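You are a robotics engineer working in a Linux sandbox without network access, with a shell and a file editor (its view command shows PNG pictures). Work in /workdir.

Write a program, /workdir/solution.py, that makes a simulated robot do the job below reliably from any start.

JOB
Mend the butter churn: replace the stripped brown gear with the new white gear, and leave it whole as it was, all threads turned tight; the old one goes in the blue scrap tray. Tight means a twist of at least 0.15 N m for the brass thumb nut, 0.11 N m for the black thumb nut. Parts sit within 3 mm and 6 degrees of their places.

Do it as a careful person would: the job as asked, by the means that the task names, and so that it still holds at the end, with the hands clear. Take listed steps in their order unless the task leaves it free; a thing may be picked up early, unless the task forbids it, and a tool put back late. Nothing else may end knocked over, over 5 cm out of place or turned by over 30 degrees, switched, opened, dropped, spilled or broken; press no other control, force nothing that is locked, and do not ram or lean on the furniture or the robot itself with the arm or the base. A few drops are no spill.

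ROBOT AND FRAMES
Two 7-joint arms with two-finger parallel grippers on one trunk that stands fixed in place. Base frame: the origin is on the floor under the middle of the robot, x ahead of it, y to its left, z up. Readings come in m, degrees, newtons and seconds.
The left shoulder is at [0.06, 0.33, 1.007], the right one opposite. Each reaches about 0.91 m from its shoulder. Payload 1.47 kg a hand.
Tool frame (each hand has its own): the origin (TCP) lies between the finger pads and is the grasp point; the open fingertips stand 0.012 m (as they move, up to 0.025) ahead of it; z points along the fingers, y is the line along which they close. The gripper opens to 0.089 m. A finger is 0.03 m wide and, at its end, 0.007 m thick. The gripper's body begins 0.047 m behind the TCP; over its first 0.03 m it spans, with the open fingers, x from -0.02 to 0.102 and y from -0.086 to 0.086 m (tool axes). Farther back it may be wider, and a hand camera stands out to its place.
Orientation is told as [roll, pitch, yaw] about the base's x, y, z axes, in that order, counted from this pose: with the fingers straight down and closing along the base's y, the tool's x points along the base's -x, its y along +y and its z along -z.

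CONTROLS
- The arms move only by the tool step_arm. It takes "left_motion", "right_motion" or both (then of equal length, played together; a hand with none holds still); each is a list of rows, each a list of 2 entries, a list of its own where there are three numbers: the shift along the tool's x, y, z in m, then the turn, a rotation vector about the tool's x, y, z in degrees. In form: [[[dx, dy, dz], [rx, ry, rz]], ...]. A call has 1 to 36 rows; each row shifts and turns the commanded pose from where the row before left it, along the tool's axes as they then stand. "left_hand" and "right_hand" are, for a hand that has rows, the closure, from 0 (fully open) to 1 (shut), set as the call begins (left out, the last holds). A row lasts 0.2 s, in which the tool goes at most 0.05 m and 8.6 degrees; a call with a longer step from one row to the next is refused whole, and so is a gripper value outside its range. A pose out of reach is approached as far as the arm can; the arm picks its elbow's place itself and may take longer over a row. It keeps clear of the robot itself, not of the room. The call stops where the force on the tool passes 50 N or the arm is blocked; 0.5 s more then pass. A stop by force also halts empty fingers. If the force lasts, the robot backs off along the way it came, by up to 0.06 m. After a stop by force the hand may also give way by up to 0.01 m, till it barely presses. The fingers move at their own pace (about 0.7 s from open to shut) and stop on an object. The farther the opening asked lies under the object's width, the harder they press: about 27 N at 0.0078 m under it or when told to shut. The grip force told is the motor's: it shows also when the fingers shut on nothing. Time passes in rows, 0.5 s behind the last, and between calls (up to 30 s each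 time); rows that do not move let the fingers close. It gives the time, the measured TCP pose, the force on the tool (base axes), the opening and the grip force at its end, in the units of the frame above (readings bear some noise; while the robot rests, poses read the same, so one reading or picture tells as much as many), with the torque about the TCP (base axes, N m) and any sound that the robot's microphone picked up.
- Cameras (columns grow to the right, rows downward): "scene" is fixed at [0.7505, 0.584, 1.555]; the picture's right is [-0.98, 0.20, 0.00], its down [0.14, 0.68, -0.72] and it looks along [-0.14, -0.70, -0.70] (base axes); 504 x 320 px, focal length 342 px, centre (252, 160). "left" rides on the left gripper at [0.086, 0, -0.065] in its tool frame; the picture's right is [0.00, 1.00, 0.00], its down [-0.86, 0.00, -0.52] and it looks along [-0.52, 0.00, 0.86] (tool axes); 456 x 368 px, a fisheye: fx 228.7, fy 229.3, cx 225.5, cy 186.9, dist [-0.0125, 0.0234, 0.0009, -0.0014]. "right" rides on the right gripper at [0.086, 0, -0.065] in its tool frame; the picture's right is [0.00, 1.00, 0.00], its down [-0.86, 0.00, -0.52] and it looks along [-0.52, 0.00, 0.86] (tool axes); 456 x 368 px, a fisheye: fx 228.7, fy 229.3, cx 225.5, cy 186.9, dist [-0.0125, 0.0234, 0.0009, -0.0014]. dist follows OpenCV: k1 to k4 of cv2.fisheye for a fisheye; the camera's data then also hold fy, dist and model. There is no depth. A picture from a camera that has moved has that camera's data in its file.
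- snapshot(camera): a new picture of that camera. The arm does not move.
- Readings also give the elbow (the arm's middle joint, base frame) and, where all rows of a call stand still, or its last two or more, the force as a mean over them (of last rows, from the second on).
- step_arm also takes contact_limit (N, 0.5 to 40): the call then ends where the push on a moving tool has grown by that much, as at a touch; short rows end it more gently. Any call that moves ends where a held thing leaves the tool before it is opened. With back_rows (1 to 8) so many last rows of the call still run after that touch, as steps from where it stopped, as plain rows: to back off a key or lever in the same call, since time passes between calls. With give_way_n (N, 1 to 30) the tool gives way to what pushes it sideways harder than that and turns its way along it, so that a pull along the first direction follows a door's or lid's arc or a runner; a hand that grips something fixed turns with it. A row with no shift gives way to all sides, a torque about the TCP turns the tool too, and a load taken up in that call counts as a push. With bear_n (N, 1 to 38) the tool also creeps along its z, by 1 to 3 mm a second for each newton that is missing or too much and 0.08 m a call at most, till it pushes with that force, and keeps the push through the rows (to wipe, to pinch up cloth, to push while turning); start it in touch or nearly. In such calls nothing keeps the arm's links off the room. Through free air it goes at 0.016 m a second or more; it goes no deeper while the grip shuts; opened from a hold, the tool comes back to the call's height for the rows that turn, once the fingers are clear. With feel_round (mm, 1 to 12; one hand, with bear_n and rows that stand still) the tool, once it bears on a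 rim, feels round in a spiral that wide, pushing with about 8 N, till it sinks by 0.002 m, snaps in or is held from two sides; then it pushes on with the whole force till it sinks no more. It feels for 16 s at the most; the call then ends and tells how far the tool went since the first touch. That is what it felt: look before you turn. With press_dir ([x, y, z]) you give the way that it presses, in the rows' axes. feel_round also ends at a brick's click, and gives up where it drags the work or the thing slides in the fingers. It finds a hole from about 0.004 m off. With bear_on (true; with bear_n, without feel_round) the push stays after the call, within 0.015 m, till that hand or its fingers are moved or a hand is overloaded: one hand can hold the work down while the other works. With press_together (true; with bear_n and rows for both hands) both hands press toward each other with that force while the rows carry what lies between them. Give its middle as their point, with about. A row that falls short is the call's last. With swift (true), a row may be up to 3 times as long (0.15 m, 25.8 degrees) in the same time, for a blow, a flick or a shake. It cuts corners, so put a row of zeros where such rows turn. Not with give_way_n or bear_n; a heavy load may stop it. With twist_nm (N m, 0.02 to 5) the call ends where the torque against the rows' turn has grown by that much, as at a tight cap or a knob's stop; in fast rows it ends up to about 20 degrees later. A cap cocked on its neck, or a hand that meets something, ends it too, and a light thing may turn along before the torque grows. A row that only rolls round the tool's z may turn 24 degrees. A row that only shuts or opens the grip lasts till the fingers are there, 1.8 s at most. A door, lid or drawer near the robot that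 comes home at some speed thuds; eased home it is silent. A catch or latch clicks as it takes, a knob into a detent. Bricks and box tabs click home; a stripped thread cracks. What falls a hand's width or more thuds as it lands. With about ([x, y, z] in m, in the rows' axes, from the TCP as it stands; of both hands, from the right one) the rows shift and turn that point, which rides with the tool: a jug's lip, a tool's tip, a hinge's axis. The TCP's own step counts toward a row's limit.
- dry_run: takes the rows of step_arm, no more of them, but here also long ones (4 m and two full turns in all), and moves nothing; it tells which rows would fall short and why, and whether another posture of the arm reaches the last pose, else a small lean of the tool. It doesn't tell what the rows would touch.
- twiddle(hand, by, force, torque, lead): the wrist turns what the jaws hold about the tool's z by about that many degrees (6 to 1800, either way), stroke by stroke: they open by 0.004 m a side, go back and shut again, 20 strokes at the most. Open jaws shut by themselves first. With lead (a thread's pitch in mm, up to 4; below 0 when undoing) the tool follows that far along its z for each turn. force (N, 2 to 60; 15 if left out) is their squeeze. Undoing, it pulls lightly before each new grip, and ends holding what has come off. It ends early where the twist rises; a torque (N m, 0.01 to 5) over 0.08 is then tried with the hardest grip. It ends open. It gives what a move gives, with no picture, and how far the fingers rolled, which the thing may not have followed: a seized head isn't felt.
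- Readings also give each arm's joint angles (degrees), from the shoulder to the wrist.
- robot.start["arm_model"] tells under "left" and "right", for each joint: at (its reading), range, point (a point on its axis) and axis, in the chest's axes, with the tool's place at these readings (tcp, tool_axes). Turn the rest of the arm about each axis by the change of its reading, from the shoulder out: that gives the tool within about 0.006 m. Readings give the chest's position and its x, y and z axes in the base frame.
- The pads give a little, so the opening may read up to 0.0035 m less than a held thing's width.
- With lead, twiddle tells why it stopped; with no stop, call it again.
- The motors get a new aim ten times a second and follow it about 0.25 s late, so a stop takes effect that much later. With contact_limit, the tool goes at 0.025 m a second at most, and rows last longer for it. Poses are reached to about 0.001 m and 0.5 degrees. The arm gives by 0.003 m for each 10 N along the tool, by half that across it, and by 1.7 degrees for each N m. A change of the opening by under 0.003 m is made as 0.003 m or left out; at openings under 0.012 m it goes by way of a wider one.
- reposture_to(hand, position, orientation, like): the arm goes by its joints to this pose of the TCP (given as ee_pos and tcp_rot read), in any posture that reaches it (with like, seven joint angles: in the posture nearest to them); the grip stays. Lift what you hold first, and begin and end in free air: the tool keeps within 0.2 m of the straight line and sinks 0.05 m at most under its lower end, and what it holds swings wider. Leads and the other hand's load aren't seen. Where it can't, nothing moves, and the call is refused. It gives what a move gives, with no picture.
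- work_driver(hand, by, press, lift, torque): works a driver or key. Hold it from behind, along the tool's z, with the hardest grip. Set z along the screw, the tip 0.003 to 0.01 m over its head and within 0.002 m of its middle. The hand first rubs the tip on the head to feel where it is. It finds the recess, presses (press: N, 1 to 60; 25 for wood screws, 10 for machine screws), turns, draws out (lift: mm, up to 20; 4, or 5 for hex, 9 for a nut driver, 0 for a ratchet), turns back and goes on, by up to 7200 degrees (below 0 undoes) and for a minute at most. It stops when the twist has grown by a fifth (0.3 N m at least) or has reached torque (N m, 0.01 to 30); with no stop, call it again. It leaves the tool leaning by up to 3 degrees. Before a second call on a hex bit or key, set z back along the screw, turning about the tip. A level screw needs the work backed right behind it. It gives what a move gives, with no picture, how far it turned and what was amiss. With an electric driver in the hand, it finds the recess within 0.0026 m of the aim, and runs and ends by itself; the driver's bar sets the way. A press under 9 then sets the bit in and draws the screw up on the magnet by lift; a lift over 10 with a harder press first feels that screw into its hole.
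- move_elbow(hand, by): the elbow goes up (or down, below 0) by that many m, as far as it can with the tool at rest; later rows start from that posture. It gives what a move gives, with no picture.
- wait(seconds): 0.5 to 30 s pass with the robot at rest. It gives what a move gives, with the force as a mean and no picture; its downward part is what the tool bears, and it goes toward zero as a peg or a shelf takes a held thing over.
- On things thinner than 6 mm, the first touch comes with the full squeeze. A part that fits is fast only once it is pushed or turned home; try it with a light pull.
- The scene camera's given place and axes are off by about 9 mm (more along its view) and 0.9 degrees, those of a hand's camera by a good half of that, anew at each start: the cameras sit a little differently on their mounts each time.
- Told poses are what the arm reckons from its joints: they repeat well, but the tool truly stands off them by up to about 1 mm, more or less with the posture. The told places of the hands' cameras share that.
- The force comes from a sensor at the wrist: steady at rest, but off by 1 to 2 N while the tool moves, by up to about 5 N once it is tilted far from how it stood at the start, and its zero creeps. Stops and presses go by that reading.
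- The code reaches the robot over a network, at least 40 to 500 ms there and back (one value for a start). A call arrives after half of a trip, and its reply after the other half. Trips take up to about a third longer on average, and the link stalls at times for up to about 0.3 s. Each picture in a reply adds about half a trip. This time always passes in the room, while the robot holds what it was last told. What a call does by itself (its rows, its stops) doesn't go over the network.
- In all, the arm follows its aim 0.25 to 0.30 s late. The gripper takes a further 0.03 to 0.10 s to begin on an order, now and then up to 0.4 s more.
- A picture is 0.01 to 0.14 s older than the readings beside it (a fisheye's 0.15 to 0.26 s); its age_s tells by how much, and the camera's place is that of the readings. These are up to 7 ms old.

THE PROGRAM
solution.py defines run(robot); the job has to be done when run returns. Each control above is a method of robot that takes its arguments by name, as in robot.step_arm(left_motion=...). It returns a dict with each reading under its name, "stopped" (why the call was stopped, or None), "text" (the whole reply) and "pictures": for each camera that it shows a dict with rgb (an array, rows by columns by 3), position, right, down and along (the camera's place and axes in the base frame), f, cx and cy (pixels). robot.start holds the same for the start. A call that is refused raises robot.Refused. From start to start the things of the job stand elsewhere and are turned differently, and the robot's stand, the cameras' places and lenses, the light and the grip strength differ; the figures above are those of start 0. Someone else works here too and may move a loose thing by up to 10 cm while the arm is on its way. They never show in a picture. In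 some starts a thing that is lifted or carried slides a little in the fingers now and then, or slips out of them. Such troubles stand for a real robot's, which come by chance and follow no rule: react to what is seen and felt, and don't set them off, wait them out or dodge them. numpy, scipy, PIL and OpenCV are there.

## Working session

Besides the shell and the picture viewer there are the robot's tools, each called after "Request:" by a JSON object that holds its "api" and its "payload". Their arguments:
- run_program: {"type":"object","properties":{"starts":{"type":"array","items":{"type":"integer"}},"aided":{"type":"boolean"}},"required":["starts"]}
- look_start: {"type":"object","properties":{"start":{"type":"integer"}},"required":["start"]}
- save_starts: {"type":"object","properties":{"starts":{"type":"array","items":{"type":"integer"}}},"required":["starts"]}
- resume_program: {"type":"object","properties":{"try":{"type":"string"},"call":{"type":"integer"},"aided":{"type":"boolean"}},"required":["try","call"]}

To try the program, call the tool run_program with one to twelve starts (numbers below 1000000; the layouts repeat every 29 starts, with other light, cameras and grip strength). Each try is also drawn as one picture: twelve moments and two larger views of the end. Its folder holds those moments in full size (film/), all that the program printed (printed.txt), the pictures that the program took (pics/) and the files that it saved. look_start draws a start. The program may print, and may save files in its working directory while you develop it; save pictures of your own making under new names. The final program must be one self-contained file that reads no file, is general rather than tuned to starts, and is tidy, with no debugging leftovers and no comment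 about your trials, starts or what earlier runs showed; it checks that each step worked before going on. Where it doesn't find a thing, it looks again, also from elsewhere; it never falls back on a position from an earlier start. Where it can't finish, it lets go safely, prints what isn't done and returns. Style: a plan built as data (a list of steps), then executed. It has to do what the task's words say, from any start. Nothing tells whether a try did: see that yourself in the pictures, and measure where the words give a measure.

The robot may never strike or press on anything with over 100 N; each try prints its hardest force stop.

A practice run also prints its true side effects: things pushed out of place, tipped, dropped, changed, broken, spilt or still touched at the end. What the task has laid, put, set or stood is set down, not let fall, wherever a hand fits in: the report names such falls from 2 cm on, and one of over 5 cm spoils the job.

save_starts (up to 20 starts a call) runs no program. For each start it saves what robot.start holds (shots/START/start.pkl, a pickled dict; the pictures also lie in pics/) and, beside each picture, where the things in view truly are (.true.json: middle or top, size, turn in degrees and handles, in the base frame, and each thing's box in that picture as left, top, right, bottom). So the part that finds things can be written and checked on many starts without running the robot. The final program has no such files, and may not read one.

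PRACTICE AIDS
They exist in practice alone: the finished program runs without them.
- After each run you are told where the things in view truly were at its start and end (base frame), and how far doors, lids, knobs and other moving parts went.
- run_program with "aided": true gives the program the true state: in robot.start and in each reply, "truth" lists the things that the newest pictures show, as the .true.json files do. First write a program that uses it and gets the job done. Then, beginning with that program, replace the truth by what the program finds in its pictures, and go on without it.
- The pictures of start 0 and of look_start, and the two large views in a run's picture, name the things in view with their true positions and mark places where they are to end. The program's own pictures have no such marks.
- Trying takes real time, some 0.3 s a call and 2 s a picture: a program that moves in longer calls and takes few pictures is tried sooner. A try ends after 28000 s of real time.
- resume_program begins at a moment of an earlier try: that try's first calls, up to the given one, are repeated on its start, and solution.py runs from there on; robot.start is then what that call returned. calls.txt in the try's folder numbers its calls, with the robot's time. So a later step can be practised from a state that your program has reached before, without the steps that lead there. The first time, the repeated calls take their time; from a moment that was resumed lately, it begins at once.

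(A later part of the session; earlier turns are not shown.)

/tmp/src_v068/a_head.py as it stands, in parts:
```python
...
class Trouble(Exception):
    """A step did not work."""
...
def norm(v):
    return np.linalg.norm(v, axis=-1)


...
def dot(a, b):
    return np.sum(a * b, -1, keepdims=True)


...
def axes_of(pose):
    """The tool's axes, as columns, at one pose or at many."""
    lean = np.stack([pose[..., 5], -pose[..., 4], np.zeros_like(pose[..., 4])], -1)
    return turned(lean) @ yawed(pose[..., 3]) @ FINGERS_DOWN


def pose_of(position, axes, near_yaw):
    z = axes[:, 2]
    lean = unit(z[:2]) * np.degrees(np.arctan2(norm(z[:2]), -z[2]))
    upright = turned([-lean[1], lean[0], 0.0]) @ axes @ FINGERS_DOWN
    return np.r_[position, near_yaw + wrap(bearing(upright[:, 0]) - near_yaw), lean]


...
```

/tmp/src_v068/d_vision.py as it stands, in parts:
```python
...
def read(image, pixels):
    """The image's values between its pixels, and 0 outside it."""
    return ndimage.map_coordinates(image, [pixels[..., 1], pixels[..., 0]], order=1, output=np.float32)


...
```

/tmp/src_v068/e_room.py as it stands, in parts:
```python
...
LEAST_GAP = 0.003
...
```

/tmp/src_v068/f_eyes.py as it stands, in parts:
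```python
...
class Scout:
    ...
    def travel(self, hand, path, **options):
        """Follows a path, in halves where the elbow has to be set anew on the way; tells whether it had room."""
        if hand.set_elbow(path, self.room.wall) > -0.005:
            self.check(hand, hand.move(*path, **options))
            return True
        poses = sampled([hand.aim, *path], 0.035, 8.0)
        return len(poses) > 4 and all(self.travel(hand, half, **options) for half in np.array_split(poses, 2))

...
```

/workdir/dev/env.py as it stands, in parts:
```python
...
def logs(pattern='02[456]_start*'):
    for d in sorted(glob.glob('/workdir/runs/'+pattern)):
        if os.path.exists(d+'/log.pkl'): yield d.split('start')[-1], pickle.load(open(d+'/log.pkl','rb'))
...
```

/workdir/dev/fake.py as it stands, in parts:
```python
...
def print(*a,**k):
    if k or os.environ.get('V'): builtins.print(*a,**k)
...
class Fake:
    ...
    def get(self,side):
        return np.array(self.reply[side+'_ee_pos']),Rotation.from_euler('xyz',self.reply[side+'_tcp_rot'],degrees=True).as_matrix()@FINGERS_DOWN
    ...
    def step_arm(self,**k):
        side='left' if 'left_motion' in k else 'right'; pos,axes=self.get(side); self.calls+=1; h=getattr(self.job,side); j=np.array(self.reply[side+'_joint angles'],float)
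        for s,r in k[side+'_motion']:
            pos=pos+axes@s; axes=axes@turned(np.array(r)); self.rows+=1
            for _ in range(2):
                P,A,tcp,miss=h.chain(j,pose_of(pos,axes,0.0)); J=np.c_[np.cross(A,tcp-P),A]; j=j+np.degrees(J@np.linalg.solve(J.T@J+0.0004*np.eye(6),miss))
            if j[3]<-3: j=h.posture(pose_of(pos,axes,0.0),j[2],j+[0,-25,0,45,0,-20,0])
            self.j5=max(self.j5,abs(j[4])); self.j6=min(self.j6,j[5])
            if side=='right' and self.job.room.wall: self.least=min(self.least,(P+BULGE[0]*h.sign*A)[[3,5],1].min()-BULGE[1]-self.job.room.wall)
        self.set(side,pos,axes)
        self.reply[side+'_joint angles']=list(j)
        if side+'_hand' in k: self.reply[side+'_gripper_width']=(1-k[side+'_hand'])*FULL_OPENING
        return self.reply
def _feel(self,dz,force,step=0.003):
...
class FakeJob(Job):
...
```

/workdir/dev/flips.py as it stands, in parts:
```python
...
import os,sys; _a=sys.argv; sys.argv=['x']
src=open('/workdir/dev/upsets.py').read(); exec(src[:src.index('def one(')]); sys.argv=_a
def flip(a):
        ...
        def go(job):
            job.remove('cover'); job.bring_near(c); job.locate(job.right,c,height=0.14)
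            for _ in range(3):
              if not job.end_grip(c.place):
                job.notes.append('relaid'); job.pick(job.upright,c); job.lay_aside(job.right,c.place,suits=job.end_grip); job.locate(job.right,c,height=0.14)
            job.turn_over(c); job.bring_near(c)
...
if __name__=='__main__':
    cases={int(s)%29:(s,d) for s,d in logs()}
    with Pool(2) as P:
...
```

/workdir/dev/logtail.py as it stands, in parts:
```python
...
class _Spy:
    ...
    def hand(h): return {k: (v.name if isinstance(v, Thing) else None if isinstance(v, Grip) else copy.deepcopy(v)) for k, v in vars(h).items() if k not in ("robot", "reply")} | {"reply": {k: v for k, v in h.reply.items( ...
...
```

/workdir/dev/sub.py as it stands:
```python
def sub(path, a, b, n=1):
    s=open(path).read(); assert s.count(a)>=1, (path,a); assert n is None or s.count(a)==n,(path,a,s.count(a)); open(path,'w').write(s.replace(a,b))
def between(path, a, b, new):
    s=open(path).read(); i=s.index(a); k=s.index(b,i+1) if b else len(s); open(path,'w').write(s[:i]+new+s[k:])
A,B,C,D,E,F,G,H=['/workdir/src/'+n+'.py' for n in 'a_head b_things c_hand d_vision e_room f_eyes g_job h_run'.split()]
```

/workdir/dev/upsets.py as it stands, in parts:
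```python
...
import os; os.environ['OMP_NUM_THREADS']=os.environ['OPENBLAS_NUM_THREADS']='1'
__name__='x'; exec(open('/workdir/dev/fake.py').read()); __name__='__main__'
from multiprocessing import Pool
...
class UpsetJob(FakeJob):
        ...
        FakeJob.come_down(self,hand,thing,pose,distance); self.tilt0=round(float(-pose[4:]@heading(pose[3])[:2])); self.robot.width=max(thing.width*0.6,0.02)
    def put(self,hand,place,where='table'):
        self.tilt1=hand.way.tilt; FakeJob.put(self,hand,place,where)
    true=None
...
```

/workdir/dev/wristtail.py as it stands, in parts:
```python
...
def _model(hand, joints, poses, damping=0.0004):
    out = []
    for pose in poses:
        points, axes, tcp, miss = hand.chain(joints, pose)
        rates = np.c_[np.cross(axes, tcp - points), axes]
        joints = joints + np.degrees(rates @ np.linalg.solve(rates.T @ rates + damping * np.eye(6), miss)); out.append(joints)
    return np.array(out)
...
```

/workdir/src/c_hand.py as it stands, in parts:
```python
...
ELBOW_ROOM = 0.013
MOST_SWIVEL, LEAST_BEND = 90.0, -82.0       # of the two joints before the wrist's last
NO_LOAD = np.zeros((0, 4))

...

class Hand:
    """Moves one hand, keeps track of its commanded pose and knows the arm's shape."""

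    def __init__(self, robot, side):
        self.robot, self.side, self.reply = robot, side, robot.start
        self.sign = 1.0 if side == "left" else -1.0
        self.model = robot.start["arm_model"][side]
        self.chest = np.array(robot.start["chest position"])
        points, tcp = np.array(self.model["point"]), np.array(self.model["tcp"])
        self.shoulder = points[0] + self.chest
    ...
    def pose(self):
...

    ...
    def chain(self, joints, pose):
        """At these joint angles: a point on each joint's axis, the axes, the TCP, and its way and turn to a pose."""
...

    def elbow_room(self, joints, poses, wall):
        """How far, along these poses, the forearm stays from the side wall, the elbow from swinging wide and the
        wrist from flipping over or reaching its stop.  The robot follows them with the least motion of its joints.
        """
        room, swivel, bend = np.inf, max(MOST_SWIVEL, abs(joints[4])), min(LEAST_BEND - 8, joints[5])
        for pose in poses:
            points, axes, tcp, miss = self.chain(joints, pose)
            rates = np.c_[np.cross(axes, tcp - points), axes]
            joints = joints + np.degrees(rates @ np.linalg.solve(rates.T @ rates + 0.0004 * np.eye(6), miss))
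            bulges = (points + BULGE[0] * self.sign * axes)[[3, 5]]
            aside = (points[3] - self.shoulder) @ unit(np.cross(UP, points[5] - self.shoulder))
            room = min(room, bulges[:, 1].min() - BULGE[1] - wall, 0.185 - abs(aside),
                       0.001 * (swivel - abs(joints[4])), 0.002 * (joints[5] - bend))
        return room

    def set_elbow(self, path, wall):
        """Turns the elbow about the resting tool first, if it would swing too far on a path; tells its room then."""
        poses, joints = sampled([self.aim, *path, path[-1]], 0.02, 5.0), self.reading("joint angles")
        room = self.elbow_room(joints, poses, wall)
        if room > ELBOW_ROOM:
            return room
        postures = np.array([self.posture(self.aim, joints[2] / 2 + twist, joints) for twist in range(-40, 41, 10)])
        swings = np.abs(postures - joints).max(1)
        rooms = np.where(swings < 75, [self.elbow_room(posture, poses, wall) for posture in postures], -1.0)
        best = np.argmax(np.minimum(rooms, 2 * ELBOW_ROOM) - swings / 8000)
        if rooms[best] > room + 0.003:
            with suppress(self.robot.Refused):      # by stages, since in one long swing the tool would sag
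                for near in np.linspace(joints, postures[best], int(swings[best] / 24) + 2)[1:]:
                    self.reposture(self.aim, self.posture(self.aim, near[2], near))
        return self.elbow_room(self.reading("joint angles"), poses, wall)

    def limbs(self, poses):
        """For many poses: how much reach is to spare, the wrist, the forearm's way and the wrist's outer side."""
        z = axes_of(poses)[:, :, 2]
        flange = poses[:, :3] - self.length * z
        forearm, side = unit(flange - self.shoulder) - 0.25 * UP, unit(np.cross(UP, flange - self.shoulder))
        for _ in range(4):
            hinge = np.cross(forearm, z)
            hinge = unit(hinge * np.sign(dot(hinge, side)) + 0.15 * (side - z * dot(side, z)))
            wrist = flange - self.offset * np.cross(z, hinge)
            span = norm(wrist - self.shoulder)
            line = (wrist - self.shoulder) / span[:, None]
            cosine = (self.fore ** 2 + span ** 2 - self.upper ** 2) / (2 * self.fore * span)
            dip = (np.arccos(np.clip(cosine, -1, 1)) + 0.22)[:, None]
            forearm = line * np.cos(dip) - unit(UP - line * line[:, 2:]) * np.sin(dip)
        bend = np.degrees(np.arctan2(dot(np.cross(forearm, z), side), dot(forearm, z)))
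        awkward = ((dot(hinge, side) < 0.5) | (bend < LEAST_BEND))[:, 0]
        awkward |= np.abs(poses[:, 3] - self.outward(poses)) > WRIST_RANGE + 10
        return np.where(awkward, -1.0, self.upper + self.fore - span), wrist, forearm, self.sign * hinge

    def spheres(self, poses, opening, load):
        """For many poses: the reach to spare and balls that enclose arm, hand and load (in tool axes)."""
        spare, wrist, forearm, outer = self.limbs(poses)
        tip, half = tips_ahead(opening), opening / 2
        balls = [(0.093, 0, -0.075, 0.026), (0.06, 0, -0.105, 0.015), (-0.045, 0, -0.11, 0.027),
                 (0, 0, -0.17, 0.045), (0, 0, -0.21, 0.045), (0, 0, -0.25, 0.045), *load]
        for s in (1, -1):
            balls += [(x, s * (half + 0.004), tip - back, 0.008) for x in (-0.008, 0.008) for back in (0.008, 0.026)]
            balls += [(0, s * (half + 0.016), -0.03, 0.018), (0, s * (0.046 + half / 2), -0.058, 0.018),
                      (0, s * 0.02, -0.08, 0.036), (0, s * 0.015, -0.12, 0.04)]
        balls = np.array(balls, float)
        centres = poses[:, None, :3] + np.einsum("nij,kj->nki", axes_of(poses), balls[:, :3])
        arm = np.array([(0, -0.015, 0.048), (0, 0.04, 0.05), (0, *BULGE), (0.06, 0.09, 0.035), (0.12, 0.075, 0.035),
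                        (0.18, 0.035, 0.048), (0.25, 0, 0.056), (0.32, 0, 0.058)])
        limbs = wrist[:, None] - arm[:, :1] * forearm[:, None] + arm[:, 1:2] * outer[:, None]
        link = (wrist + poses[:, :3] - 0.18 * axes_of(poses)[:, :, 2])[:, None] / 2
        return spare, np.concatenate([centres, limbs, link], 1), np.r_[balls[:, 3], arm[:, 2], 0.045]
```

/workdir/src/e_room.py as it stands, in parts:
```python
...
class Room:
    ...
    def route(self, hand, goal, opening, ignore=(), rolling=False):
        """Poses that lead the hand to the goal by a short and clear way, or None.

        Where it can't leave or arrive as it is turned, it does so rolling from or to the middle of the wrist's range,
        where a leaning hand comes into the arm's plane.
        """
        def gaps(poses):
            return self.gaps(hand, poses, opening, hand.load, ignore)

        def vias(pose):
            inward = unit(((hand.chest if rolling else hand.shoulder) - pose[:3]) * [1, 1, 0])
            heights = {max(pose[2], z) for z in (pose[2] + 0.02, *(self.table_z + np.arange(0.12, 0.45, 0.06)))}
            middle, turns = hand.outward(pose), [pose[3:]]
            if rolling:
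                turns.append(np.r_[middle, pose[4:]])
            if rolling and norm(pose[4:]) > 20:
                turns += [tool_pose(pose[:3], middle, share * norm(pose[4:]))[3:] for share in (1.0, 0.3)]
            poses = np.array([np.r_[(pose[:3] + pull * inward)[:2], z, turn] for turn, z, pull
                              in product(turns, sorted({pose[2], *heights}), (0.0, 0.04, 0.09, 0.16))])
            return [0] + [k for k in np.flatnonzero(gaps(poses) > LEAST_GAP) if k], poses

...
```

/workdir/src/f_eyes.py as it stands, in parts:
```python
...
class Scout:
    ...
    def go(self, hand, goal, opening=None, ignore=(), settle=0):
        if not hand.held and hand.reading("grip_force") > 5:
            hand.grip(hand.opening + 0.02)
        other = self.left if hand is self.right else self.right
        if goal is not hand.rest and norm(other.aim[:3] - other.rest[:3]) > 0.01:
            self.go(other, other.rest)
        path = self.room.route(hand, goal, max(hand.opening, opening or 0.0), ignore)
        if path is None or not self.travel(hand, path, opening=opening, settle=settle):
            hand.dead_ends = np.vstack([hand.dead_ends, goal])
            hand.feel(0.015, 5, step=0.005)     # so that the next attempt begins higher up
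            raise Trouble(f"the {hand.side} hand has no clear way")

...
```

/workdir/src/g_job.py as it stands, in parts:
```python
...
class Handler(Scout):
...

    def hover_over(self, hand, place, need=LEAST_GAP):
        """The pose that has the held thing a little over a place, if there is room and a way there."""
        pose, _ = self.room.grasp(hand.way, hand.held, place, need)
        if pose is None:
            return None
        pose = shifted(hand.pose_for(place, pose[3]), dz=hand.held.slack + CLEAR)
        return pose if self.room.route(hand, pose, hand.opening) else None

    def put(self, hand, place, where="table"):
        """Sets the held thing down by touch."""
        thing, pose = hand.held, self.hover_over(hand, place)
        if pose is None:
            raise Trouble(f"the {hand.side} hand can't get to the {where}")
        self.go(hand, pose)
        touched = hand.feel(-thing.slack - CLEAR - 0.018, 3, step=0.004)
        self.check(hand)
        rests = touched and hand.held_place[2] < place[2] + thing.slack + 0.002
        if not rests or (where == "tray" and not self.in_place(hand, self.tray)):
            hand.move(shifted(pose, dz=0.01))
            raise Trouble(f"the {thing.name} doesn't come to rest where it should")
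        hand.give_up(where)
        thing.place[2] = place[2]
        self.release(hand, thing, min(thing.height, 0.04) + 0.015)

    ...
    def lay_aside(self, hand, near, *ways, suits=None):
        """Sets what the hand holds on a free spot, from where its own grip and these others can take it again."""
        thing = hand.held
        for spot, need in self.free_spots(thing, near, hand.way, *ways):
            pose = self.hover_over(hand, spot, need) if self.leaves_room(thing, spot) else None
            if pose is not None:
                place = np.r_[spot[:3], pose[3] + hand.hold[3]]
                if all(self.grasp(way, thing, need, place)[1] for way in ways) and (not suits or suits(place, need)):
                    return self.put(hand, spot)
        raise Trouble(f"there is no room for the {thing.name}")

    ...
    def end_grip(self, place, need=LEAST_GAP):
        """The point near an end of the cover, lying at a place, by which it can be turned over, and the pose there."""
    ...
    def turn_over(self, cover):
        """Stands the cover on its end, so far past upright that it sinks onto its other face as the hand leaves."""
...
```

```bash
cd /workdir && grep -n "^== step" runs/070_start169/trace.txt | tail -12; awk '/== step 7/{f=1} f' runs/070_start169/trace.txt | grep -v "^   \(search\|fit\|note\)\|snap" | sed -E 's/ T\[[^]]*\]//; s/ F\[[^]]*\]//; s/  +/ /g' | cut -c1-205 | awk '/turn_over/{f=1} f' | head -75
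```

```text
1:== step 0 get_ready ()
4:== step 1 survey ()
19:== step 2 take_measure ()
71:== step 3 reserve_spot ()
72:== step 4 remove ('black nut',)
142:== step 5 remove ('crank',)
162:== step 6 remove ('brass nut',)
240:== step 7 remove ('cover',)
#191 t533 r turn_over>come_down>move 6r {'contact_limit': 5} p[ 0.6976 -0.2192 0.7683] r[ 0. -24.2 60. ] w0.0836 j[ 24 44 -22 94 56 42 86] 
#192 t535 r turn_over>seize>grip 1r {'right_hand': 1.0} p[ 0.6982 -0.2193 0.7688] r[ 0.1 -23.7 60. ] w0.058 j[ 24 44 -22 94 56 42 87] 
#193 t536 r turn_over>carry_off>move 4r {} p[ 0.6977 -0.219 0.8081] r[ 0.1 -23.6 60. ] w0.058 j[ 25 40 -24 95 52 45 91] 
#194 t548 r travel>set_elbow>reposture 0r {'hand': 'right'} p[ 0.698 -0.2194 0.8085] r[ 0.2 -24.1 59.8] w0.058 j[12 38 -8 96 41 39 96] 
#195 t550 r travel>set_elbow>reposture 0r {'hand': 'right'} p[ 0.6984 -0.2196 0.8077] r[ 0.1 -24.1 59.9] w0.058 j[ -2 37 8 97 26 35 104] 
 set_elbow -0.011
 set_elbow -0.011
 set_elbow 0.014
#196 t552 r travel>travel>move 6r {} p[ 0.7067 -0.2195 0.8416] r[-31.3 -15.6 98.4] w0.058 j[-10 32 21 111 27 9 66] 
 set_elbow -0.011
#197 t554 r travel>set_elbow>reposture 0r {'hand': 'right'} p[ 0.7068 -0.2197 0.8404] r[-31.2 -15.8 98.4] w0.058 j[ 0 31 11 109 42 12 54] 
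#198 t555 r travel>set_elbow>reposture 0r {'hand': 'right'} p[ 0.7066 -0.2201 0.8407] r[-31.2 -15.8 98.4] w0.058 j[ 9 30 1 108 53 15 48] 
 set_elbow 0.021
#199 t557 r travel>travel>move 3r {} p[ 0.7117 -0.2192 0.8481] r[-43. 0.4 114.2] w0.058 j[ -9 33 26 109 69 -4 3] 
#200 t558 r travel>set_elbow>reposture 0r {'hand': 'right'} p[ 0.7112 -0.2195 0.8473] r[-43. 0.4 114.2] w0.058 j[-12 34 30 110 62 -6 9] 
#201 t560 r travel>set_elbow>reposture 0r {'hand': 'right'} p[ 0.7115 -0.22 0.8478] r[-43. 0.4 114.2] w0.058 j[-17 34 33 114 41 -8 28] 
 set_elbow -0.025
#202 t562 r go>feel>move 4r {'contact_limit': 5} p[ 0.7116 -0.2197 0.8634] r[-43. 0.4 114.2] w0.058 j[-15 32 31 114 42 -6 29] 
Trouble at 'flip': the right hand has no clear way
#203 t566 r let_go>feel>move 21r {'contact_limit': 3} p[ 0.7108 -0.2176 0.8012] r[-43. 0.2 114.4] w0.058 j[-20 43 38 113 38 -14 25] stopped in row 14 (right hand): the force on the tool changed by as mu
#204 t567 r recover>let_go>grip 1r {'right_hand': 0.12162162162162171} p[ 0.7113 -0.2171 0.802 ] r[-43. 0.2 114.6] w0.0785 j[-20 43 38 113 38 -14 25] 
#205 t570 r let_go>feel>move 7r {'contact_limit': 5} p[ 0.7111 -0.2192 0.8325] r[-43. 0.2 114.4] w0.0785 j[-18 37 35 114 40 -10 27] 
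#206 t572 r travel>set_elbow>reposture 0r {'hand': 'right'} p[ 0.7113 -0.2194 0.831 ] r[-43. 0.2 114.4] w0.0785 j[-18 38 35 114 40 -10 26] 
 set_elbow -0.004
#207 t576 r go>travel>move 14r {} p[ 0.6459 -0.2048 0.8238] r[ -0.1 12. -167.8] w0.0785 j[ 11 27 1 109 0 32 0] 
 lie_of (None, array([ 0.7328, -0.1902, 0.7403, 279.2369]))
 set_elbow 0.066
#209 t578 r go>travel>move 5r {} p[ 0.6636 -0.2044 0.7838] r[ -0.1 12.1 -168.3] w0.0785 j[ 11 34 1 105 0 28 0] 
 set_elbow 0.071
#211 t581 r go>travel>move 4r {} p[ 0.6642 -0.2041 0.7596] r[ -0.5 11.9 -170.8] w0.0785 j[ 12 38 0 104 0 26 2] 
#213 t584 r travel>set_elbow>reposture 0r {'hand': 'right'} p[ 0.6638 -0.2049 0.7593] r[ -0.6 11.9 -170.8] w0.0785 j[ 21 38 -9 104 12 27 -6] 
 set_elbow 0.025
#214 t591 r go>travel>move 29r {} p[ 0.7577 -0.2129 0.815 ] r[ -0.1 0. -13.4] w0.0785 j[ 3 62 15 47 -14 72 -152] 
 set_elbow 0.059
#216 t598 r go>travel>move 25r {} p[ 0.6512 -0.2071 0.8814] r[ 0. 0. -168.2] w0.0785 j[ 20 31 -10 90 6 60 -4] 
 set_elbow 0.05
#218 t603 r go>travel>move 15r {'right_hand': 0.05405405405405406} p[ 0.7402 -0.2334 0.7907] r[ 0. -23.9 99.3] w0.0844 j[ 7 61 -12 55 36 72 68] 
#219 t605 r turn_over>come_down>move 6r {'contact_limit': 5} p[ 0.7387 -0.2227 0.7683] r[ 0. -23.9 99.4] w0.0844 j[ 8 62 -12 56 37 70 67] 
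#220 t607 r turn_over>seize>grip 1r {'right_hand': 1.0} p[ 0.7385 -0.2232 0.7683] r[ 0.1 -23.9 98.9] w0.058 j[ 8 62 -12 56 37 70 67] 
#221 t609 r turn_over>carry_off>move 4r {} p[ 0.738 -0.2237 0.8074] r[ 0.1 -23.8 98.9] w0.058 j[ 8 59 -12 56 36 73 69] 
#222 t611 r travel>set_elbow>reposture 0r {'hand': 'right'} p[ 0.739 -0.2241 0.8084] r[ 0.2 -24.1 98.8] w0.058 j[ 1 58 1 56 25 70 73] 
#223 t612 r travel>set_elbow>reposture 0r {'hand': 'right'} p[ 0.7386 -0.2233 0.8079] r[ 0.3 -24.2 98.8] w0.058 j[-5 59 12 57 14 69 77] 
 set_elbow -0.02
#224 t614 r travel>set_elbow>reposture 0r {'hand': 'right'} p[ 0.7386 -0.2228 0.8077] r[ 0.1 -23.8 98.9] w0.058 j[ 2 58 -1 57 26 70 73] 
#225 t616 r travel>set_elbow>reposture 0r {'hand': 'right'} p[ 0.7386 -0.2241 0.8086] r[ 0.1 -23.8 98.9] w0.058 j[ 7 59 -10 56 34 73 70] 
 set_elbow 0.027
#226 t618 r travel>travel>move 10r {} p[ 0.714 -0.2255 0.8314] r[-37.5 17.6 138.4] w0.058 j[ -4 34 18 108 67 2 -23] 
#227 t620 r travel>set_elbow>reposture 0r {'hand': 'right'} p[ 0.7145 -0.2245 0.8313] r[-37.5 17.5 138.5] w0.058 j[ -9 35 24 109 58 0 -16] 
#228 t622 r travel>set_elbow>reposture 0r {'hand': 'right'} p[ 0.7145 -0.2238 0.8324] r[-37.7 17.6 138.5] w0.058 j[-20 37 32 114 18 -5 17] 
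 set_elbow -0.022
 set_elbow -0.022
 set_elbow -0.022
#229 t624 r go>feel>move 4r {'contact_limit': 5} p[ 0.7144 -0.2248 0.8465] r[-37.7 17.7 138.4] w0.058 j[-20 35 32 115 19 -4 18] 
Trouble at 'flip': the right hand has no clear way
#230 t627 r let_go>feel>move 18r {'contact_limit': 3} p[ 0.7136 -0.2183 0.8193] r[-37.8 17.5 138.8] w0.058 j[-20 39 33 114 18 -7 16] stopped in row 8 (right hand): the force on the tool changed by as muc
#231 t628 r recover>let_go>grip 1r {'right_hand': 0.12162162162162171} p[ 0.7139 -0.219 0.82 ] r[-37.8 17.5 138.7] w0.0785 j[-20 39 33 114 18 -6 16] 
#232 t631 r let_go>feel>move 7r {'contact_limit': 5} p[ 0.7141 -0.2248 0.85 ] r[-37.7 17.5 138.3] w0.0785 j[-20 34 32 115 19 -3 18] 
#233 t633 r travel>set_elbow>reposture 0r {'hand': 'right'} p[ 0.7144 -0.225 0.8497] r[-37.6 17.4 138.4] w0.0785 j[-10 32 24 111 50 1 -7] 
#234 t634 r travel>set_elbow>reposture 0r {'hand': 'right'} p[ 0.7147 -0.2244 0.85 ] r[-37.6 17.4 138.4] w0.0785 j[ -3 31 16 109 61 4 -16] 
 set_elbow 0.028
#235 t638 r go>travel>move 11r {} p[ 0.6491 -0.2078 0.8808] r[ -0.2 -0.1 -168.3] w0.0785 j[ 21 30 -12 91 7 60 -4] 
 lie_of (None, array([ 0.7352, -0.2003, 0.7403, 305.8702]))
 set_elbow 0.079
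#237 t641 r go>travel>move 6r {} p[ 0.666 -0.2135 0.7836] r[ 0.1 12. -169.1] w0.0785 j[ 20 35 -9 105 10 29 -7] 
 set_elbow 0.075
#239 t644 r go>travel>move 7r {} p[ 0.6811 -0.2388 0.7755] r[ 0. 0.2 -144. ] w0.0785 j[ 12 44 -4 87 4 50 -30] 
 set_elbow 0.047
#241 t652 r go>travel>move 26r {} p[ 0.7518 -0.1987 0.8525] r[-10.4 -21.7 37.9] w0.0785 j[ 40 45 -36 89 43 34 129] 
 set_elbow 0.047
#243 t658 r go>travel>move 23r {} p[ 0.6613 -0.2128 0.8808] r[ 0.2 -0.1 -169.2] w0.0785 j[ 22 33 -14 87 8 61 -5] 
 set_elbow 0.072
#245 t662 r go>travel>move 12r {} p[ 0.6743 -0.1785 0.8403] r[ 0.1 0. 126.1] w0.0785 j[ 32 42 -24 82 18 60 57] 
 set_elbow 0.069
#247 t666 r go>travel>move 6r {'right_hand': 0.05405405405405406} p[ 0.7355 -0.1995 0.7888] r[ 0.1 0. 126.1] w0.0844 j[ 23 58 -22 61 20 64 56] 
#248 t668 r pick>come_down>move 6r {'contact_limit': 5} p[ 0.7357 -0.1994 0.7637] r[ 0.1 0. 125.6] w0.0844 j[ 23 61 -21 61 21 62 56] 
```

```bash
cd /workdir && python3 - <<'E'
exec(open('dev/sub.py').read())
sub(C,'''    def spheres(self, poses''','''    def bent_back(self, pose):
        """Whether the fingers point about as level as the forearm does, or more so."""
        return axes_of(pose)[2, 2] > self.limbs(pose[None])[2][0, 2] - 0.17

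    def spheres(self, poses''')
sub(E,'''        where a leaning hand comes into the arm's plane.
''','''        where a leaning hand comes into the arm's plane.  It doesn't roll with the wrist straight, which would flip it.
''')
sub(E,'''            poses = np.array([np.r_[(pose[:3] + pull''','''            if hand.bent_back(pose) and norm(goal[3:] - start[3:]) > 25:
                turns = np.array(turns) * [1.0, 0.25, 0.25]
            poses = np.array([np.r_[(pose[:3] + pull''')
sub(F,'''        if path is None or not self.travel(hand, path, opening=opening, settle=settle):
''','''        parts = path and ([path[:2], path[2:]] if hand.bent_back(goal) else [path])
        if not parts or not all(self.travel(hand, part, opening=opening, settle=settle) for part in parts):
''')
E
grep -n "E *=" dev/sub.py; awk '/== step 7/{f=1} f' runs/070_start169/trace.txt | grep -v "^   \(search\|fit\|note\)\|snap" | sed -E 's/ T\[[^]]*\]//; s/ F\[[^]]*\]//; s/  +/ /g' | cut -c1-205 | awk '/#248 /{f=1} f' | grep -B4 -A1 "^Trouble" | head -60;  time python3 dev/flips.py 1 2>&1 | cut -c1-220
```

```text
 set_elbow 0.07
#251 t678 r go>travel>move 20r {} p[ 0.7255 -0.194 0.8544] r[ 0.1 0.2 -177. ] w0.0 j[ 18 50 -12 63 10 68 4] stopped in row 9 (right hand): the held thing left the tool; the comma
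#252 t679 r travel>check>grip 1r {'right_hand': 0.05405405405405406} p[ 0.7258 -0.1941 0.8547] r[ 0.1 0.3 -177.1] w0.084 j[ 18 50 -12 63 10 68 4] 
#253 t682 r check>feel>move 7r {'contact_limit': 5} p[ 0.7253 -0.1938 0.8847] r[ 0.1 0.3 -177.1] w0.084 j[ 18 48 -12 60 9 72 4] 
Trouble at 'flip': the cover has slipped out of the right hand
 set_elbow 0.081
--
#292 t783 r travel>set_elbow>reposture 0r {'hand': 'right'} p[ 0.6675 -0.2266 0.8409] r[ 0.2 78.1 -149.7] w0.0836 j[ 1 52 -7 119 -35 -74 10] 
 set_elbow -0.0
#293 t786 r travel>travel>move 7r {} p[ 0.6621 -0.1956 0.8286] r[ -6.4 41.3 -161.9] w0.0836 j[-11 32 12 117 -68 -15 48] stopped in row 7 (right hand): the arm was blocked (forearm on somethi
#294 t789 r travel>set_elbow>reposture 0r {'hand': 'right'} p[ 0.6546 -0.1742 0.8234] r[ -7.2 40.1 -161.3] w0.0836 j[-10 33 13 116 -72 -14 53] stopped (right hand): the arm was blocked (forearm on somethin
Trouble at 'flip': the right arm did not get into its posture
#295 t791 r travel>set_elbow>reposture 0r {'hand': 'right'} p[ 0.6547 -0.1741 0.8234] r[ -7.3 40.2 -161.3] w0.0836 j[ -7 33 9 114 -78 -15 60] 
--
 set_elbow 0.014
#301 t801 r travel>travel>move 4r {} p[ 0.5302 -0.2063 0.8559] r[ -7.5 40.3 -161.5] w0.0836 j[ 66 41 -77 140 -69 -57 70] 
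 set_elbow -0.019
#302 t803 r go>feel>move 4r {'contact_limit': 5} p[ 0.5311 -0.2065 0.8714] r[ -7.5 40.2 -161.3] w0.0836 j[ 68 38 -80 139 -73 -55 73] 
Trouble at 'flip': the right hand has no clear way
 set_elbow -0.021
--
 set_elbow 0.007
#304 t808 r travel>travel>move 3r {} p[ 0.4437 -0.2293 0.9071] r[ -7.5 40.3 -161.4] w0.0836 j[ 91 38 -108 155 -82 -60 72] 
 set_elbow -0.027
#305 t810 r go>feel>move 4r {'contact_limit': 5} p[ 0.4438 -0.2295 0.9216] r[ -7.5 40.2 -161.4] w0.0836 j[ 93 39 -112 153 -86 -61 76] 
Trouble at 'flip': the right hand has no clear way
 set_elbow -0.032
--
#306 t813 r go>feel>move 4r {'contact_limit': 5} p[ 0.4438 -0.2292 0.9368] r[ -7.5 40.2 -161.4] w0.0836 j[ 94 40 -115 151 -89 -63 80] 
 set_elbow -0.046
 set_elbow -0.03
#307 t816 r go>feel>move 4r {'contact_limit': 5} p[ 0.444 -0.2295 0.9514] r[ -7.5 40.2 -161.4] w0.0836 j[ 95 42 -117 149 -91 -64 83] 
Trouble at 'flip': the right hand has no clear way
 set_elbow -0.007
--
#317 t834 r travel>set_elbow>reposture 0r {'hand': 'right'} p[ 0.6751 -0.1962 0.9207] r[ 0.1 17.7 -167.8] w0.0836 j[ 19 67 -43 24 -138 -78 170] 
 set_elbow -0.062
#318 t836 r go>feel>move 4r {'contact_limit': 5} p[ 0.6736 -0.1964 0.9358] r[ 0.3 18.1 -167.9] w0.0836 j[ 24 71 -80 28 -103 -85 164] 
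#319 t842 r travel>set_elbow>reposture 0r {'hand': 'right'} p[ 0.6968 -0.1253 0.9183] r[-13.6 20.5 179.8] w0.0836 j[-27 38 52 97 -35 37 35] stopped (right hand): the arm was blocked (forearm on something o
Trouble at 'flip': the right arm did not get into its posture
 set_elbow 0.09
30 [ 0.73 -0.44] flip: the cover can't be brought where it has to go [] 0.018 j5 35 j6 19 swing 17
31 [ 0.78 -0.49] ok ['cover:r8/8', 'relaid'] 0.028 j5 64 j6 -83 swing 0
32 [ 0.68 -0.02] ok ['relaid', 'cover:r0/7', 'Er9>22', 'Er22>35'] 0.017 j5 58 j6 -85 swing 13
33 [ 0.81 -0.23] flip: the cover can't be brought where it has to go [] 0.006 j5 35 j6 32 swing 15
34 [ 0.75 -0.05] ok ['cover:l45/23'] 0.027 j5 70 j6 -77 swing 0
35 [ 0.57 -0.29] ok ['Er11>-2', 'Er-2>-15', 'brass:r8/22', 'black:r0/4', 'Er-29>-17', 'Er-17>-5', 'cover:r31/18', 'relaid', 'Er3>-19', 'Er-5>8'] 0.017 j5 49 j6 -62 swing 22
multiprocessing.pool.RemoteTraceback: 
"""
Traceback (most recent call last):
  File "/workdir/dev/flips.py", line 20, in flip
    r=r or steps(job,[('flip',go)])
           ~~~~~^^^^^^^^^^^^^^^^^^^
  File "<string>", line 64, in steps
  File "/workdir/dev/flips.py", line 18, in go
    job.turn_over(c); job.bring_near(c)
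    ~~~~~~~~~~~~~^^^
  File "<string>", line 1398, in turn_over
TypeError: cannot unpack non-iterable NoneType object
"""

The above exception was the direct cause of the following exception:

Traceback (most recent call last):
  File "/workdir/dev/flips.py", line 26, in <module>
    for o in P.imap(flip,list(cases.values())): builtins.print(*o,sep='\n',flush=True)
             ~~~~~~^^^^^^^^^^^^^^^^^^^^^^^^^^^
TypeError: cannot unpack non-iterable NoneType object
real	1m29.202s
user	2m55.566s
sys	0m0.860s
```

```bash
cd /workdir && python3 - <<'E'
s=open('dev/flips.py').read()
s=s.replace("job.lay_aside(job.right,c.place,suits=job.end_grip);","job.lay_aside(job.right,c.place,suits=lambda p,n: job.end_grip(p,n) and (os.environ.get('W') and builtins.print('plan',p.round(3),n) or True)); os.environ.get('W') and builtins.print('got',c.place.round(3));")
s=s.replace("            job.turn_over(c);","            if not job.end_grip(c.place): raise Trouble('no end grip')\n            job.turn_over(c);")
s=s.replace("for s,d in logs()}","for s,d in logs() if len(sys.argv)<3 or s in sys.argv[2:]}")
open('dev/flips.py','w').write(s)
E
W=1 python3 dev/flips.py 1 36 2>&1 | cut -c1-300 | head -30
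```

```text
plan [ 0.715 -0.37   0.74  59.998] 0.012
got [  0.715  -0.37    0.74  149.95 ]
plan [ 0.715 -0.37   0.74  59.998] 0.012
got [  0.715  -0.37    0.74  149.95 ]
plan [ 0.715 -0.37   0.74  59.998] 0.012
got [  0.715  -0.37    0.74  149.95 ]
     no end grip  
plan [ 0.715 -0.37   0.74  59.998] 0.012
got [  0.715  -0.37    0.74  149.95 ]
plan [ 0.715 -0.37   0.74  59.998] 0.012
got [  0.715  -0.37    0.74  149.95 ]
plan [ 0.715 -0.37   0.74  59.998] 0.012
got [  0.715  -0.37    0.74  149.95 ]
     no end grip  
plan [ 0.715 -0.37   0.74  59.998] 0.012
got [  0.715  -0.37    0.74  149.95 ]
plan [ 0.715 -0.37   0.74  59.998] 0.012
got [  0.715  -0.37    0.74  149.95 ]
plan [ 0.715 -0.37   0.74  59.998] 0.012
got [  0.715  -0.37    0.74  149.95 ]
     no end grip  
plan [ 0.715 -0.37   0.74  59.998] 0.012
got [  0.715  -0.37    0.74  149.95 ]
plan [ 0.715 -0.37   0.74  59.998] 0.012
got [  0.715  -0.37    0.74  149.95 ]
plan [ 0.715 -0.37   0.74  59.998] 0.012
got [  0.715  -0.37    0.74  149.95 ]
     no end grip  
36 [ 0.68 -0.42] flip: no end grip ['relaid', 'relaid', 'cover:r0/10', 'relaid', 'cover:r0/10', 'relaid', 'cover:r0/10', 'relaid', 'cover:r0/10', 'relaid', 'cover:r0/10', 'relaid', 'cover:r0/10', 'relaid', 'cover:r0/10', 'relaid', 'cover:r0/10', 'relaid', 'cover:r0/10', 'relaid', 'cover:r0/10', 'rel
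```

```bash
cd /workdir && python3 - <<'E'
exec(open('dev/sub.py').read())
sub(G,'''    def put(self, hand, place, where="table"):
        """Sets the held thing down by touch."""
        thing, pose = hand.held, self.hover_over(hand, place)
''','''    def put(self, hand, place, where="table", need=LEAST_GAP):
        """Sets the held thing down by touch."""
        thing, pose = hand.held, self.hover_over(hand, place, need)
''')
sub(G,'return self.put(hand, spot)','return self.put(hand, spot, need=need)')
sub(G,'def hover_over(self, hand, place, need=LEAST_GAP):','def hover_over(self, hand, place, need):')
sub(C,'''        swings = np.abs(postures - joints).max(1)
        rooms = np.where(swings < 75, [''','''        swings, (low, high) = np.abs(postures - joints).max(1), np.transpose(self.model["range"])
        possible = np.all((postures > low + 2) & (postures < high - 2), 1) & (swings < 75)
        rooms = np.where(possible, [''')
s=open('dev/upsets.py').read()
s=s.replace("def put(self,hand,place,where='table'):\n        self.tilt1=hand.way.tilt; FakeJob.put(self,hand,place,where)","def put(self,hand,place,where='table',need=LEAST_GAP):\n        self.tilt1=hand.way.tilt; FakeJob.put(self,hand,place,where,need)")
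open('dev/upsets.py','w').write(s)
E
grep -n "hover_over" src/*.py; time python3 dev/flips.py 1 2>&1 | cut -c1-220
```

```text
src/g_job.py:84:    def hover_over(self, hand, place, need):
src/g_job.py:94:        thing, pose = hand.held, self.hover_over(hand, place, need)
src/g_job.py:118:            pose = self.hover_over(hand, spot, need) if self.leaves_room(thing, spot) else None
30 [ 0.73 -0.44] flip: the cover can't be brought where it has to go [] 0.018 j5 38 j6 19 swing 17
31 [ 0.78 -0.49] ok ['cover:r8/8', 'relaid'] 0.028 j5 64 j6 -83 swing 0
32 [ 0.68 -0.02] ok ['relaid', 'cover:r0/7', 'Er18>9'] 0.005 j5 73 j6 -80 swing 9
33 [ 0.81 -0.23] flip: the cover can't be brought where it has to go [] 0.006 j5 35 j6 32 swing 15
34 [ 0.75 -0.05] ok ['cover:l45/23'] 0.027 j5 70 j6 -77 swing 0
35 [ 0.57 -0.29] ok ['Er11>-2', 'Er-2>-15', 'brass:r8/22', 'black:r0/4', 'Er-29>-17', 'Er-17>-5', 'cover:r31/18', 'relaid', 'Er3>-19', 'Er-5>8'] 0.017 j5 49 j6 -62 swing 22
36 [ 0.68 -0.42] ok ['relaid', 'Er-43>-22', 'Er-22>-2'] 0.027 j5 68 j6 -81 swing 21
37 [0.76 0.07] ok ['cover:l24/30', 'relaid', 'Er35>18', 'Er7>-10', 'Er-10>-26', 'Er-26>-10', 'Er-10>7', 'Er-5>-3'] 0.014 j5 35 j6 -88 swing 18
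38 [ 0.81 -0.34] flip: there is no room for the cover ['cover:r16/14', 'relaid'] 0.018 j5 61 j6 17 swing 0
39 [ 0.79 -0.27] ok ['cover:r8/20', 'relaid'] 0.017 j5 35 j6 -66 swing 16
40 [ 0.62 -0.32] ok ['Er33>47'] -0.003 j5 56 j6 -74 swing 16
41 [ 0.77 -0.5 ] ok ['Er33>10', 'Er10>-14', 'brass:r0/11', 'cover:r8/14'] 0.019 j5 75 j6 -78 swing 23
42 [ 0.63 -0.26] ok ['relaid'] 0.042 j5 76 j6 -9 swing 0
43 [ 0.65 -0.35] ok [] 0.028 j5 56 j6 -79 swing 14
44 [ 0.75 -0.25] ok ['brass:r0/9', 'churn[0.   0.05 0.  ]', 'cover:r24/13', 'Er31>23', 'Er23>15', 'relaid', 'Er18>29'] 0.017 j5 54 j6 -78 swing 13
45 [ 0.77 -0.32] ok [] 0.042 j5 59 j6 -82 swing 0
46 [ 0.71 -0.4 ] ok ['relaid', 'Er-63>-41'] 0.030 j5 65 j6 -81 swing 21
47 [ 0.79 -0.35] ok ['Er23>2', 'Er2>-19', 'Er-19>-39', 'cover:r8/23', 'relaid', 'Er-21>-1'] 0.014 j5 45 j6 -73 swing 22
48 [ 0.83 -0.54] flip: the cover can't be brought where it has to go [] 0.026 j5 35 j6 29 swing 13
49 [ 0.68 -0.23] ok ['churn[-0.04  0.05  0.  ]', 'relaid', 'cover:r0/10', 'Er-62>-41', 'Er-19>0'] 0.007 j5 64 j6 -80 swing 23
50 [ 0.76 -0.32] ok [] 0.011 j5 38 j6 18 swing 16
51 [ 0.72 -0.21] ok ['Er-30>-15'] 0.019 j5 55 j6 -83 swing 15
52 [ 0.74 -0.28] flip: the right hand has no clear way ['Er39>50', 'Er50>45', 'Er32>19', 'Er19>6', 'Er27>20', 'Er20>13', 'Er13>20', 'Er20>27', 'Er24>32'] -0.006 j5 171 j6 -89 swing 54
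53 [ 0.76 -0.26] ok ['relaid', 'cover:r0/12', 'Er11>25', 'Er21>10'] 0.006 j5 44 j6 -78 swing 17
54 [ 0.56 -0.29] ok ['Er47>31', 'Er31>14', 'cover:r38/11', 'Er32>9', 'Er9>-14', 'Er6>-16', 'Er-16>-37', 'Er-79>-71', 'Er-71>-64', 'Er-64>-57', 'Er-57>-49'] 0.015 j5 70 j6 -68 swing 25
55 [ 0.8  -0.48] ok ['Er51>28', 'Er28>6', 'cover:r38/30', 'relaid', 'Er6>23'] 0.014 j5 48 j6 -69 swing 23
56 [ 0.72 -0.36] ok ['relaid', 'Er43>31'] 0.032 j5 55 j6 -68 swing 14
57 [ 0.62 -0.4 ] ok ['cover:r16/3', 'relaid'] 0.041 j5 35 j6 -76 swing 0
58 [ 0.66 -0.39] ok ['relaid'] 0.025 j5 53 j6 -75 swing 0
real	4m54.076s
user	9m31.362s
sys	0m1.908s
```

```bash
cd /workdir && python3 - <<'E'
s=open('dev/fake.py').read()
if "os.environ.get('J')" not in s:
    s=s.replace("        self.reply[side+'_joint angles']=list(j)\n","        self.reply[side+'_joint angles']=list(j)\n        if os.environ.get('J'): builtins.print('>'.join(f.name for f in traceback.extract_stack()[-6:-2]),pose_of(pos,axes,180.0).round(3),j.round(),flush=True)\n")
    open('dev/fake.py','w').write(s)
E
J=1 W=1 python3 dev/flips.py 1 52 2>&1 | sed -E 's/  +/ /g' | cut -c1-220 | awk '/turn_over/{f=1} f' | head -40
```

```text
turn_over>come_down>come_down>move [ 0.712 -0.294 0.768 31.497 20.479 12.488] [ -5. 40. 8. 102. 23. 18. 128.]
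turn_over>seize>_g>grip [ 0.712 -0.294 0.768 31.497 20.479 12.488] [ -5. 40. 8. 102. 23. 18. 128.]
go>turn_over>carry_off>move [ 0.712 -0.294 0.808 31.497 20.479 12.488] [ -4. 35. 6. 103. 22. 23. 130.]
go><genexpr>>travel>move [ 0.655 -0.295 0.874 199.995 18.307 6.621] [-35. 24. 39. 114. -18. 29. -7.]
travel><genexpr>>travel>move [ 0.655 -0.295 0.864 200.006 45.839 16.644] [-37. 28. 32. 133. -28. -22. -3.]
travel><genexpr>>travel>move [ 0.655 -0.295 0.854 200.019 73.274 26.642] [ -8. 48. -1. 127. -29. -74. 3.]
put>put>_feel>move [ 0.655 -0.295 0.768 200.019 73.274 26.642] [ -8. 64. -0. 117. -28. -79. -0.]
put>release>_g>grip [ 0.655 -0.295 0.768 200.019 73.274 26.642] [ -8. 64. -0. 117. -28. -79. -0.]
put>put>release>move [ 0.632 -0.303 0.773 200.019 73.274 26.642] [ -9. 62. -1. 122. -29. -82. -1.]
steps>go>turn_over>move [ 0.586 -0.32 0.783 200.019 73.274 26.642] [-10. 59. -4. 131. -32. -89. -3.]
travel><genexpr>>travel>move [ 0.586 -0.32 0.798 200. 32.027 11.614] [-27. 25. 13. 131. -76. -15. 42.]
go>go>_feel>move [ 0.586 -0.32 0.813 200. 32.027 11.614] [-41. 26. 27. 130. -84. -9. 47.]
 the right hand has no clear way turn_over>retrieve>retrieve>lie_of>locate>locate ('elbow', array([ 0.59, -0.32, 0.81, 200. , 32.03, 11.61]), array([ 0.58, -0.3 , 0.82, 183.36, 11.98, 0.7 ]), array([0.0141, 0.0489]))
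go>go>_feel>move [ 0.586 -0.32 0.828 200. 32.027 11.614] [ -32. 26. 26. 112. -156. -15. 126.]
 the right hand has no clear way recover>retrieve>retrieve>lie_of>locate>locate ('elbow', array([ 0.59, -0.32, 0.83, 200. , 32.03, 11.61]), array([ 0.59, -0.3 , 0.88, 183.36, 0. , 0. ]), array([0.0146, 0.05 ]))
go>go>_feel>move [ 0.586 -0.32 0.843 200. 32.027 11.614] [ -31. 24. 24. 112. -156. -18. 127.]
 the right hand has no clear way recover>retrieve>retrieve>lie_of>locate>locate ('elbow', array([ 0.59, -0.32, 0.84, 200. , 32.03, 11.61]), array([ 0.62, -0.3 , 0.84, 183.36, 0. , 0. ]), array([-3. , 0.0266]))
go>go>_feel>move [ 0.586 -0.32 0.858 200. 32.027 11.614] [ -35. 24. 32. 110. -171. -19. 144.]
 the right hand has no clear way recover>retrieve>retrieve>lie_of>locate>locate ('elbow', array([ 0.59, -0.32, 0.86, 200. , 32.03, 11.61]), array([ 0.58, -0.3 , 0.86, 183.36, 11.98, 0.7 ]), array([-3. , 0.05]))
52 [ 0.74 -0.28] flip: the right hand has no clear way ['Er39>50', 'Er50>45', 'Er32>19', 'Er19>6', 'Er27>20', 'Er20>13', 'Er13>20', 'Er20>27', 'Er24>32'] -0.006 j5 171 j6 -89 swing 54
```

```bash
cd /workdir && python3 - <<'E'
exec(open('dev/sub.py').read())
sub(C,'MOST_SWIVEL, LEAST_BEND = 90.0, -82.0       # of the two joints before the wrist\'s last\n','')
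sub(C,'''class Hand:
''','''def wrist_room(joints):
    """A measure, like that of a gap, of how far the wrist is from flipping over and from its stop."""
    swivel, bend = joints[4:6]
    return min(0.001 * (55 + min(abs(bend), 45) - abs(swivel)), 0.002 * (bend + 90))


class Hand:
''')
between(C,'    def elbow_room(self','        for pose in poses:\n            points, axes, tcp, miss = self.chain(joints, pose)','''    def elbow_room(self, joints, poses, wall):
        """The least room, along these poses, of the forearm at the side wall, of the elbow's swing and of the wrist.

        The robot follows them with the least motion of its joints.
        """
        room, lacking = np.inf, min(wrist_room(joints), 0.0)
''')
sub(C,'''0.185 - abs(aside),
                       0.001 * (swivel - abs(joints[4])), 0.002 * (joints[5] - bend))
''','''0.185 - abs(aside), wrist_room(joints) - lacking)
''')
sub(C,'''        awkward = ((dot(hinge, side) < 0.5) | (bend < LEAST_BEND))[:, 0]
''','''        awkward = ((dot(hinge, side) < 0.5) | (bend < -82) | (bend < 5) & (np.abs(dot(z, side)) > 0.2))[:, 0]
''')
E
time python3 dev/flips.py 1 2>&1 | cut -c1-220
```

```text
30 [ 0.73 -0.44] flip: the cover can't be brought where it has to go [] 0.018 j5 38 j6 19 swing 17
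31 [ 0.78 -0.49] ok ['cover:r8/8', 'relaid'] 0.028 j5 43 j6 -84 swing 16
32 [ 0.68 -0.02] ok ['relaid', 'cover:r0/7', 'Er52>34', 'Er34>16'] 0.017 j5 41 j6 -87 swing 18
33 [ 0.81 -0.23] flip: the cover can't be brought where it has to go [] 0.006 j5 35 j6 32 swing 15
34 [ 0.75 -0.05] ok ['cover:l45/23', 'Er33>17', 'Er-35>-18'] 0.027 j5 70 j6 -77 swing 18
35 [ 0.57 -0.29] ok ['Er11>-2', 'Er-2>-15', 'brass:r8/22', 'black:r0/4', 'Er-29>-17', 'Er-17>-5', 'cover:r31/18', 'relaid'] 0.017 j5 65 j6 -77 swing 19
36 [ 0.68 -0.42] ok ['relaid', 'Er-43>-22', 'Er-22>-2'] 0.027 j5 68 j6 -81 swing 21
37 [0.76 0.07] ok ['cover:l24/30', 'relaid', 'Er35>18', 'Er7>-10', 'Er-10>-26', 'Er-26>-10', 'Er-10>7', 'Er-5>-3'] 0.014 j5 35 j6 -88 swing 18
38 [ 0.81 -0.34] flip: there is no room for the cover ['cover:r16/14', 'relaid'] 0.018 j5 61 j6 17 swing 0
39 [ 0.79 -0.27] ok ['cover:r8/20', 'relaid'] 0.017 j5 35 j6 -76 swing 16
40 [ 0.62 -0.32] ok ['Er-34>-17'] 0.028 j5 40 j6 -85 swing 18
41 [ 0.77 -0.5 ] ok ['Er33>10', 'Er10>-14', 'brass:r0/11', 'cover:r8/14', 'Er-46>-25', 'Er-25>-3', 'Er-32>-19', 'Er-19>-6'] 0.019 j5 42 j6 -80 swing 23
42 [ 0.63 -0.26] ok ['relaid'] 0.042 j5 76 j6 -9 swing 0
43 [ 0.65 -0.35] ok [] 0.028 j5 56 j6 -79 swing 14
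44 [ 0.75 -0.25] ok ['brass:r0/9', 'churn[0.   0.05 0.  ]', 'cover:r24/13', 'Er31>23', 'Er23>15', 'relaid', 'Er-36>-18'] 0.017 j5 54 j6 -76 swing 19
45 [ 0.77 -0.32] ok ['Er-25>-3'] 0.042 j5 39 j6 -82 swing 23
46 [ 0.71 -0.4 ] ok ['relaid', 'Er-30>-15'] 0.030 j5 75 j6 -81 swing 24
47 [ 0.79 -0.35] ok ['Er23>2', 'Er2>-19', 'Er-19>-39', 'cover:r8/23', 'relaid', 'Er26>3'] 0.014 j5 45 j6 -81 swing 23
48 [ 0.83 -0.54] flip: the cover can't be brought where it has to go [] 0.026 j5 35 j6 29 swing 13
49 [ 0.68 -0.23] ok ['churn[-0.04  0.05  0.  ]', 'relaid', 'cover:r0/10', 'Er-53>-34', 'Er-34>-15', 'Er-15>4'] 0.007 j5 83 j6 -80 swing 23
50 [ 0.76 -0.32] ok [] 0.011 j5 38 j6 18 swing 16
51 [ 0.72 -0.21] ok ['Er38>19'] 0.019 j5 42 j6 -81 swing 20
52 [ 0.74 -0.28] ok ['Er-35>-21', 'Er-21>-8'] 0.021 j5 42 j6 -75 swing 14
53 [ 0.76 -0.26] ok ['relaid', 'cover:r0/12'] 0.022 j5 44 j6 -78 swing 13
54 [ 0.56 -0.29] ok ['Er-16>-8', 'Er37>23', 'Er23>9', 'cover:r38/11', 'Er41>31', 'Er-25>-12'] 0.015 j5 42 j6 -76 swing 15
55 [ 0.8  -0.48] ok ['Er51>28', 'Er28>6', 'cover:r38/30', 'relaid'] 0.014 j5 48 j6 -84 swing 23
56 [ 0.72 -0.36] ok ['relaid'] 0.032 j5 55 j6 -81 swing 0
57 [ 0.62 -0.4 ] ok ['cover:r16/3', 'relaid', 'Er-17>3', 'Er3>22'] 0.041 j5 35 j6 -86 swing 19
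58 [ 0.66 -0.39] ok ['relaid'] 0.025 j5 53 j6 -79 swing 0
real	4m44.985s
user	9m21.381s
sys	0m1.785s
```

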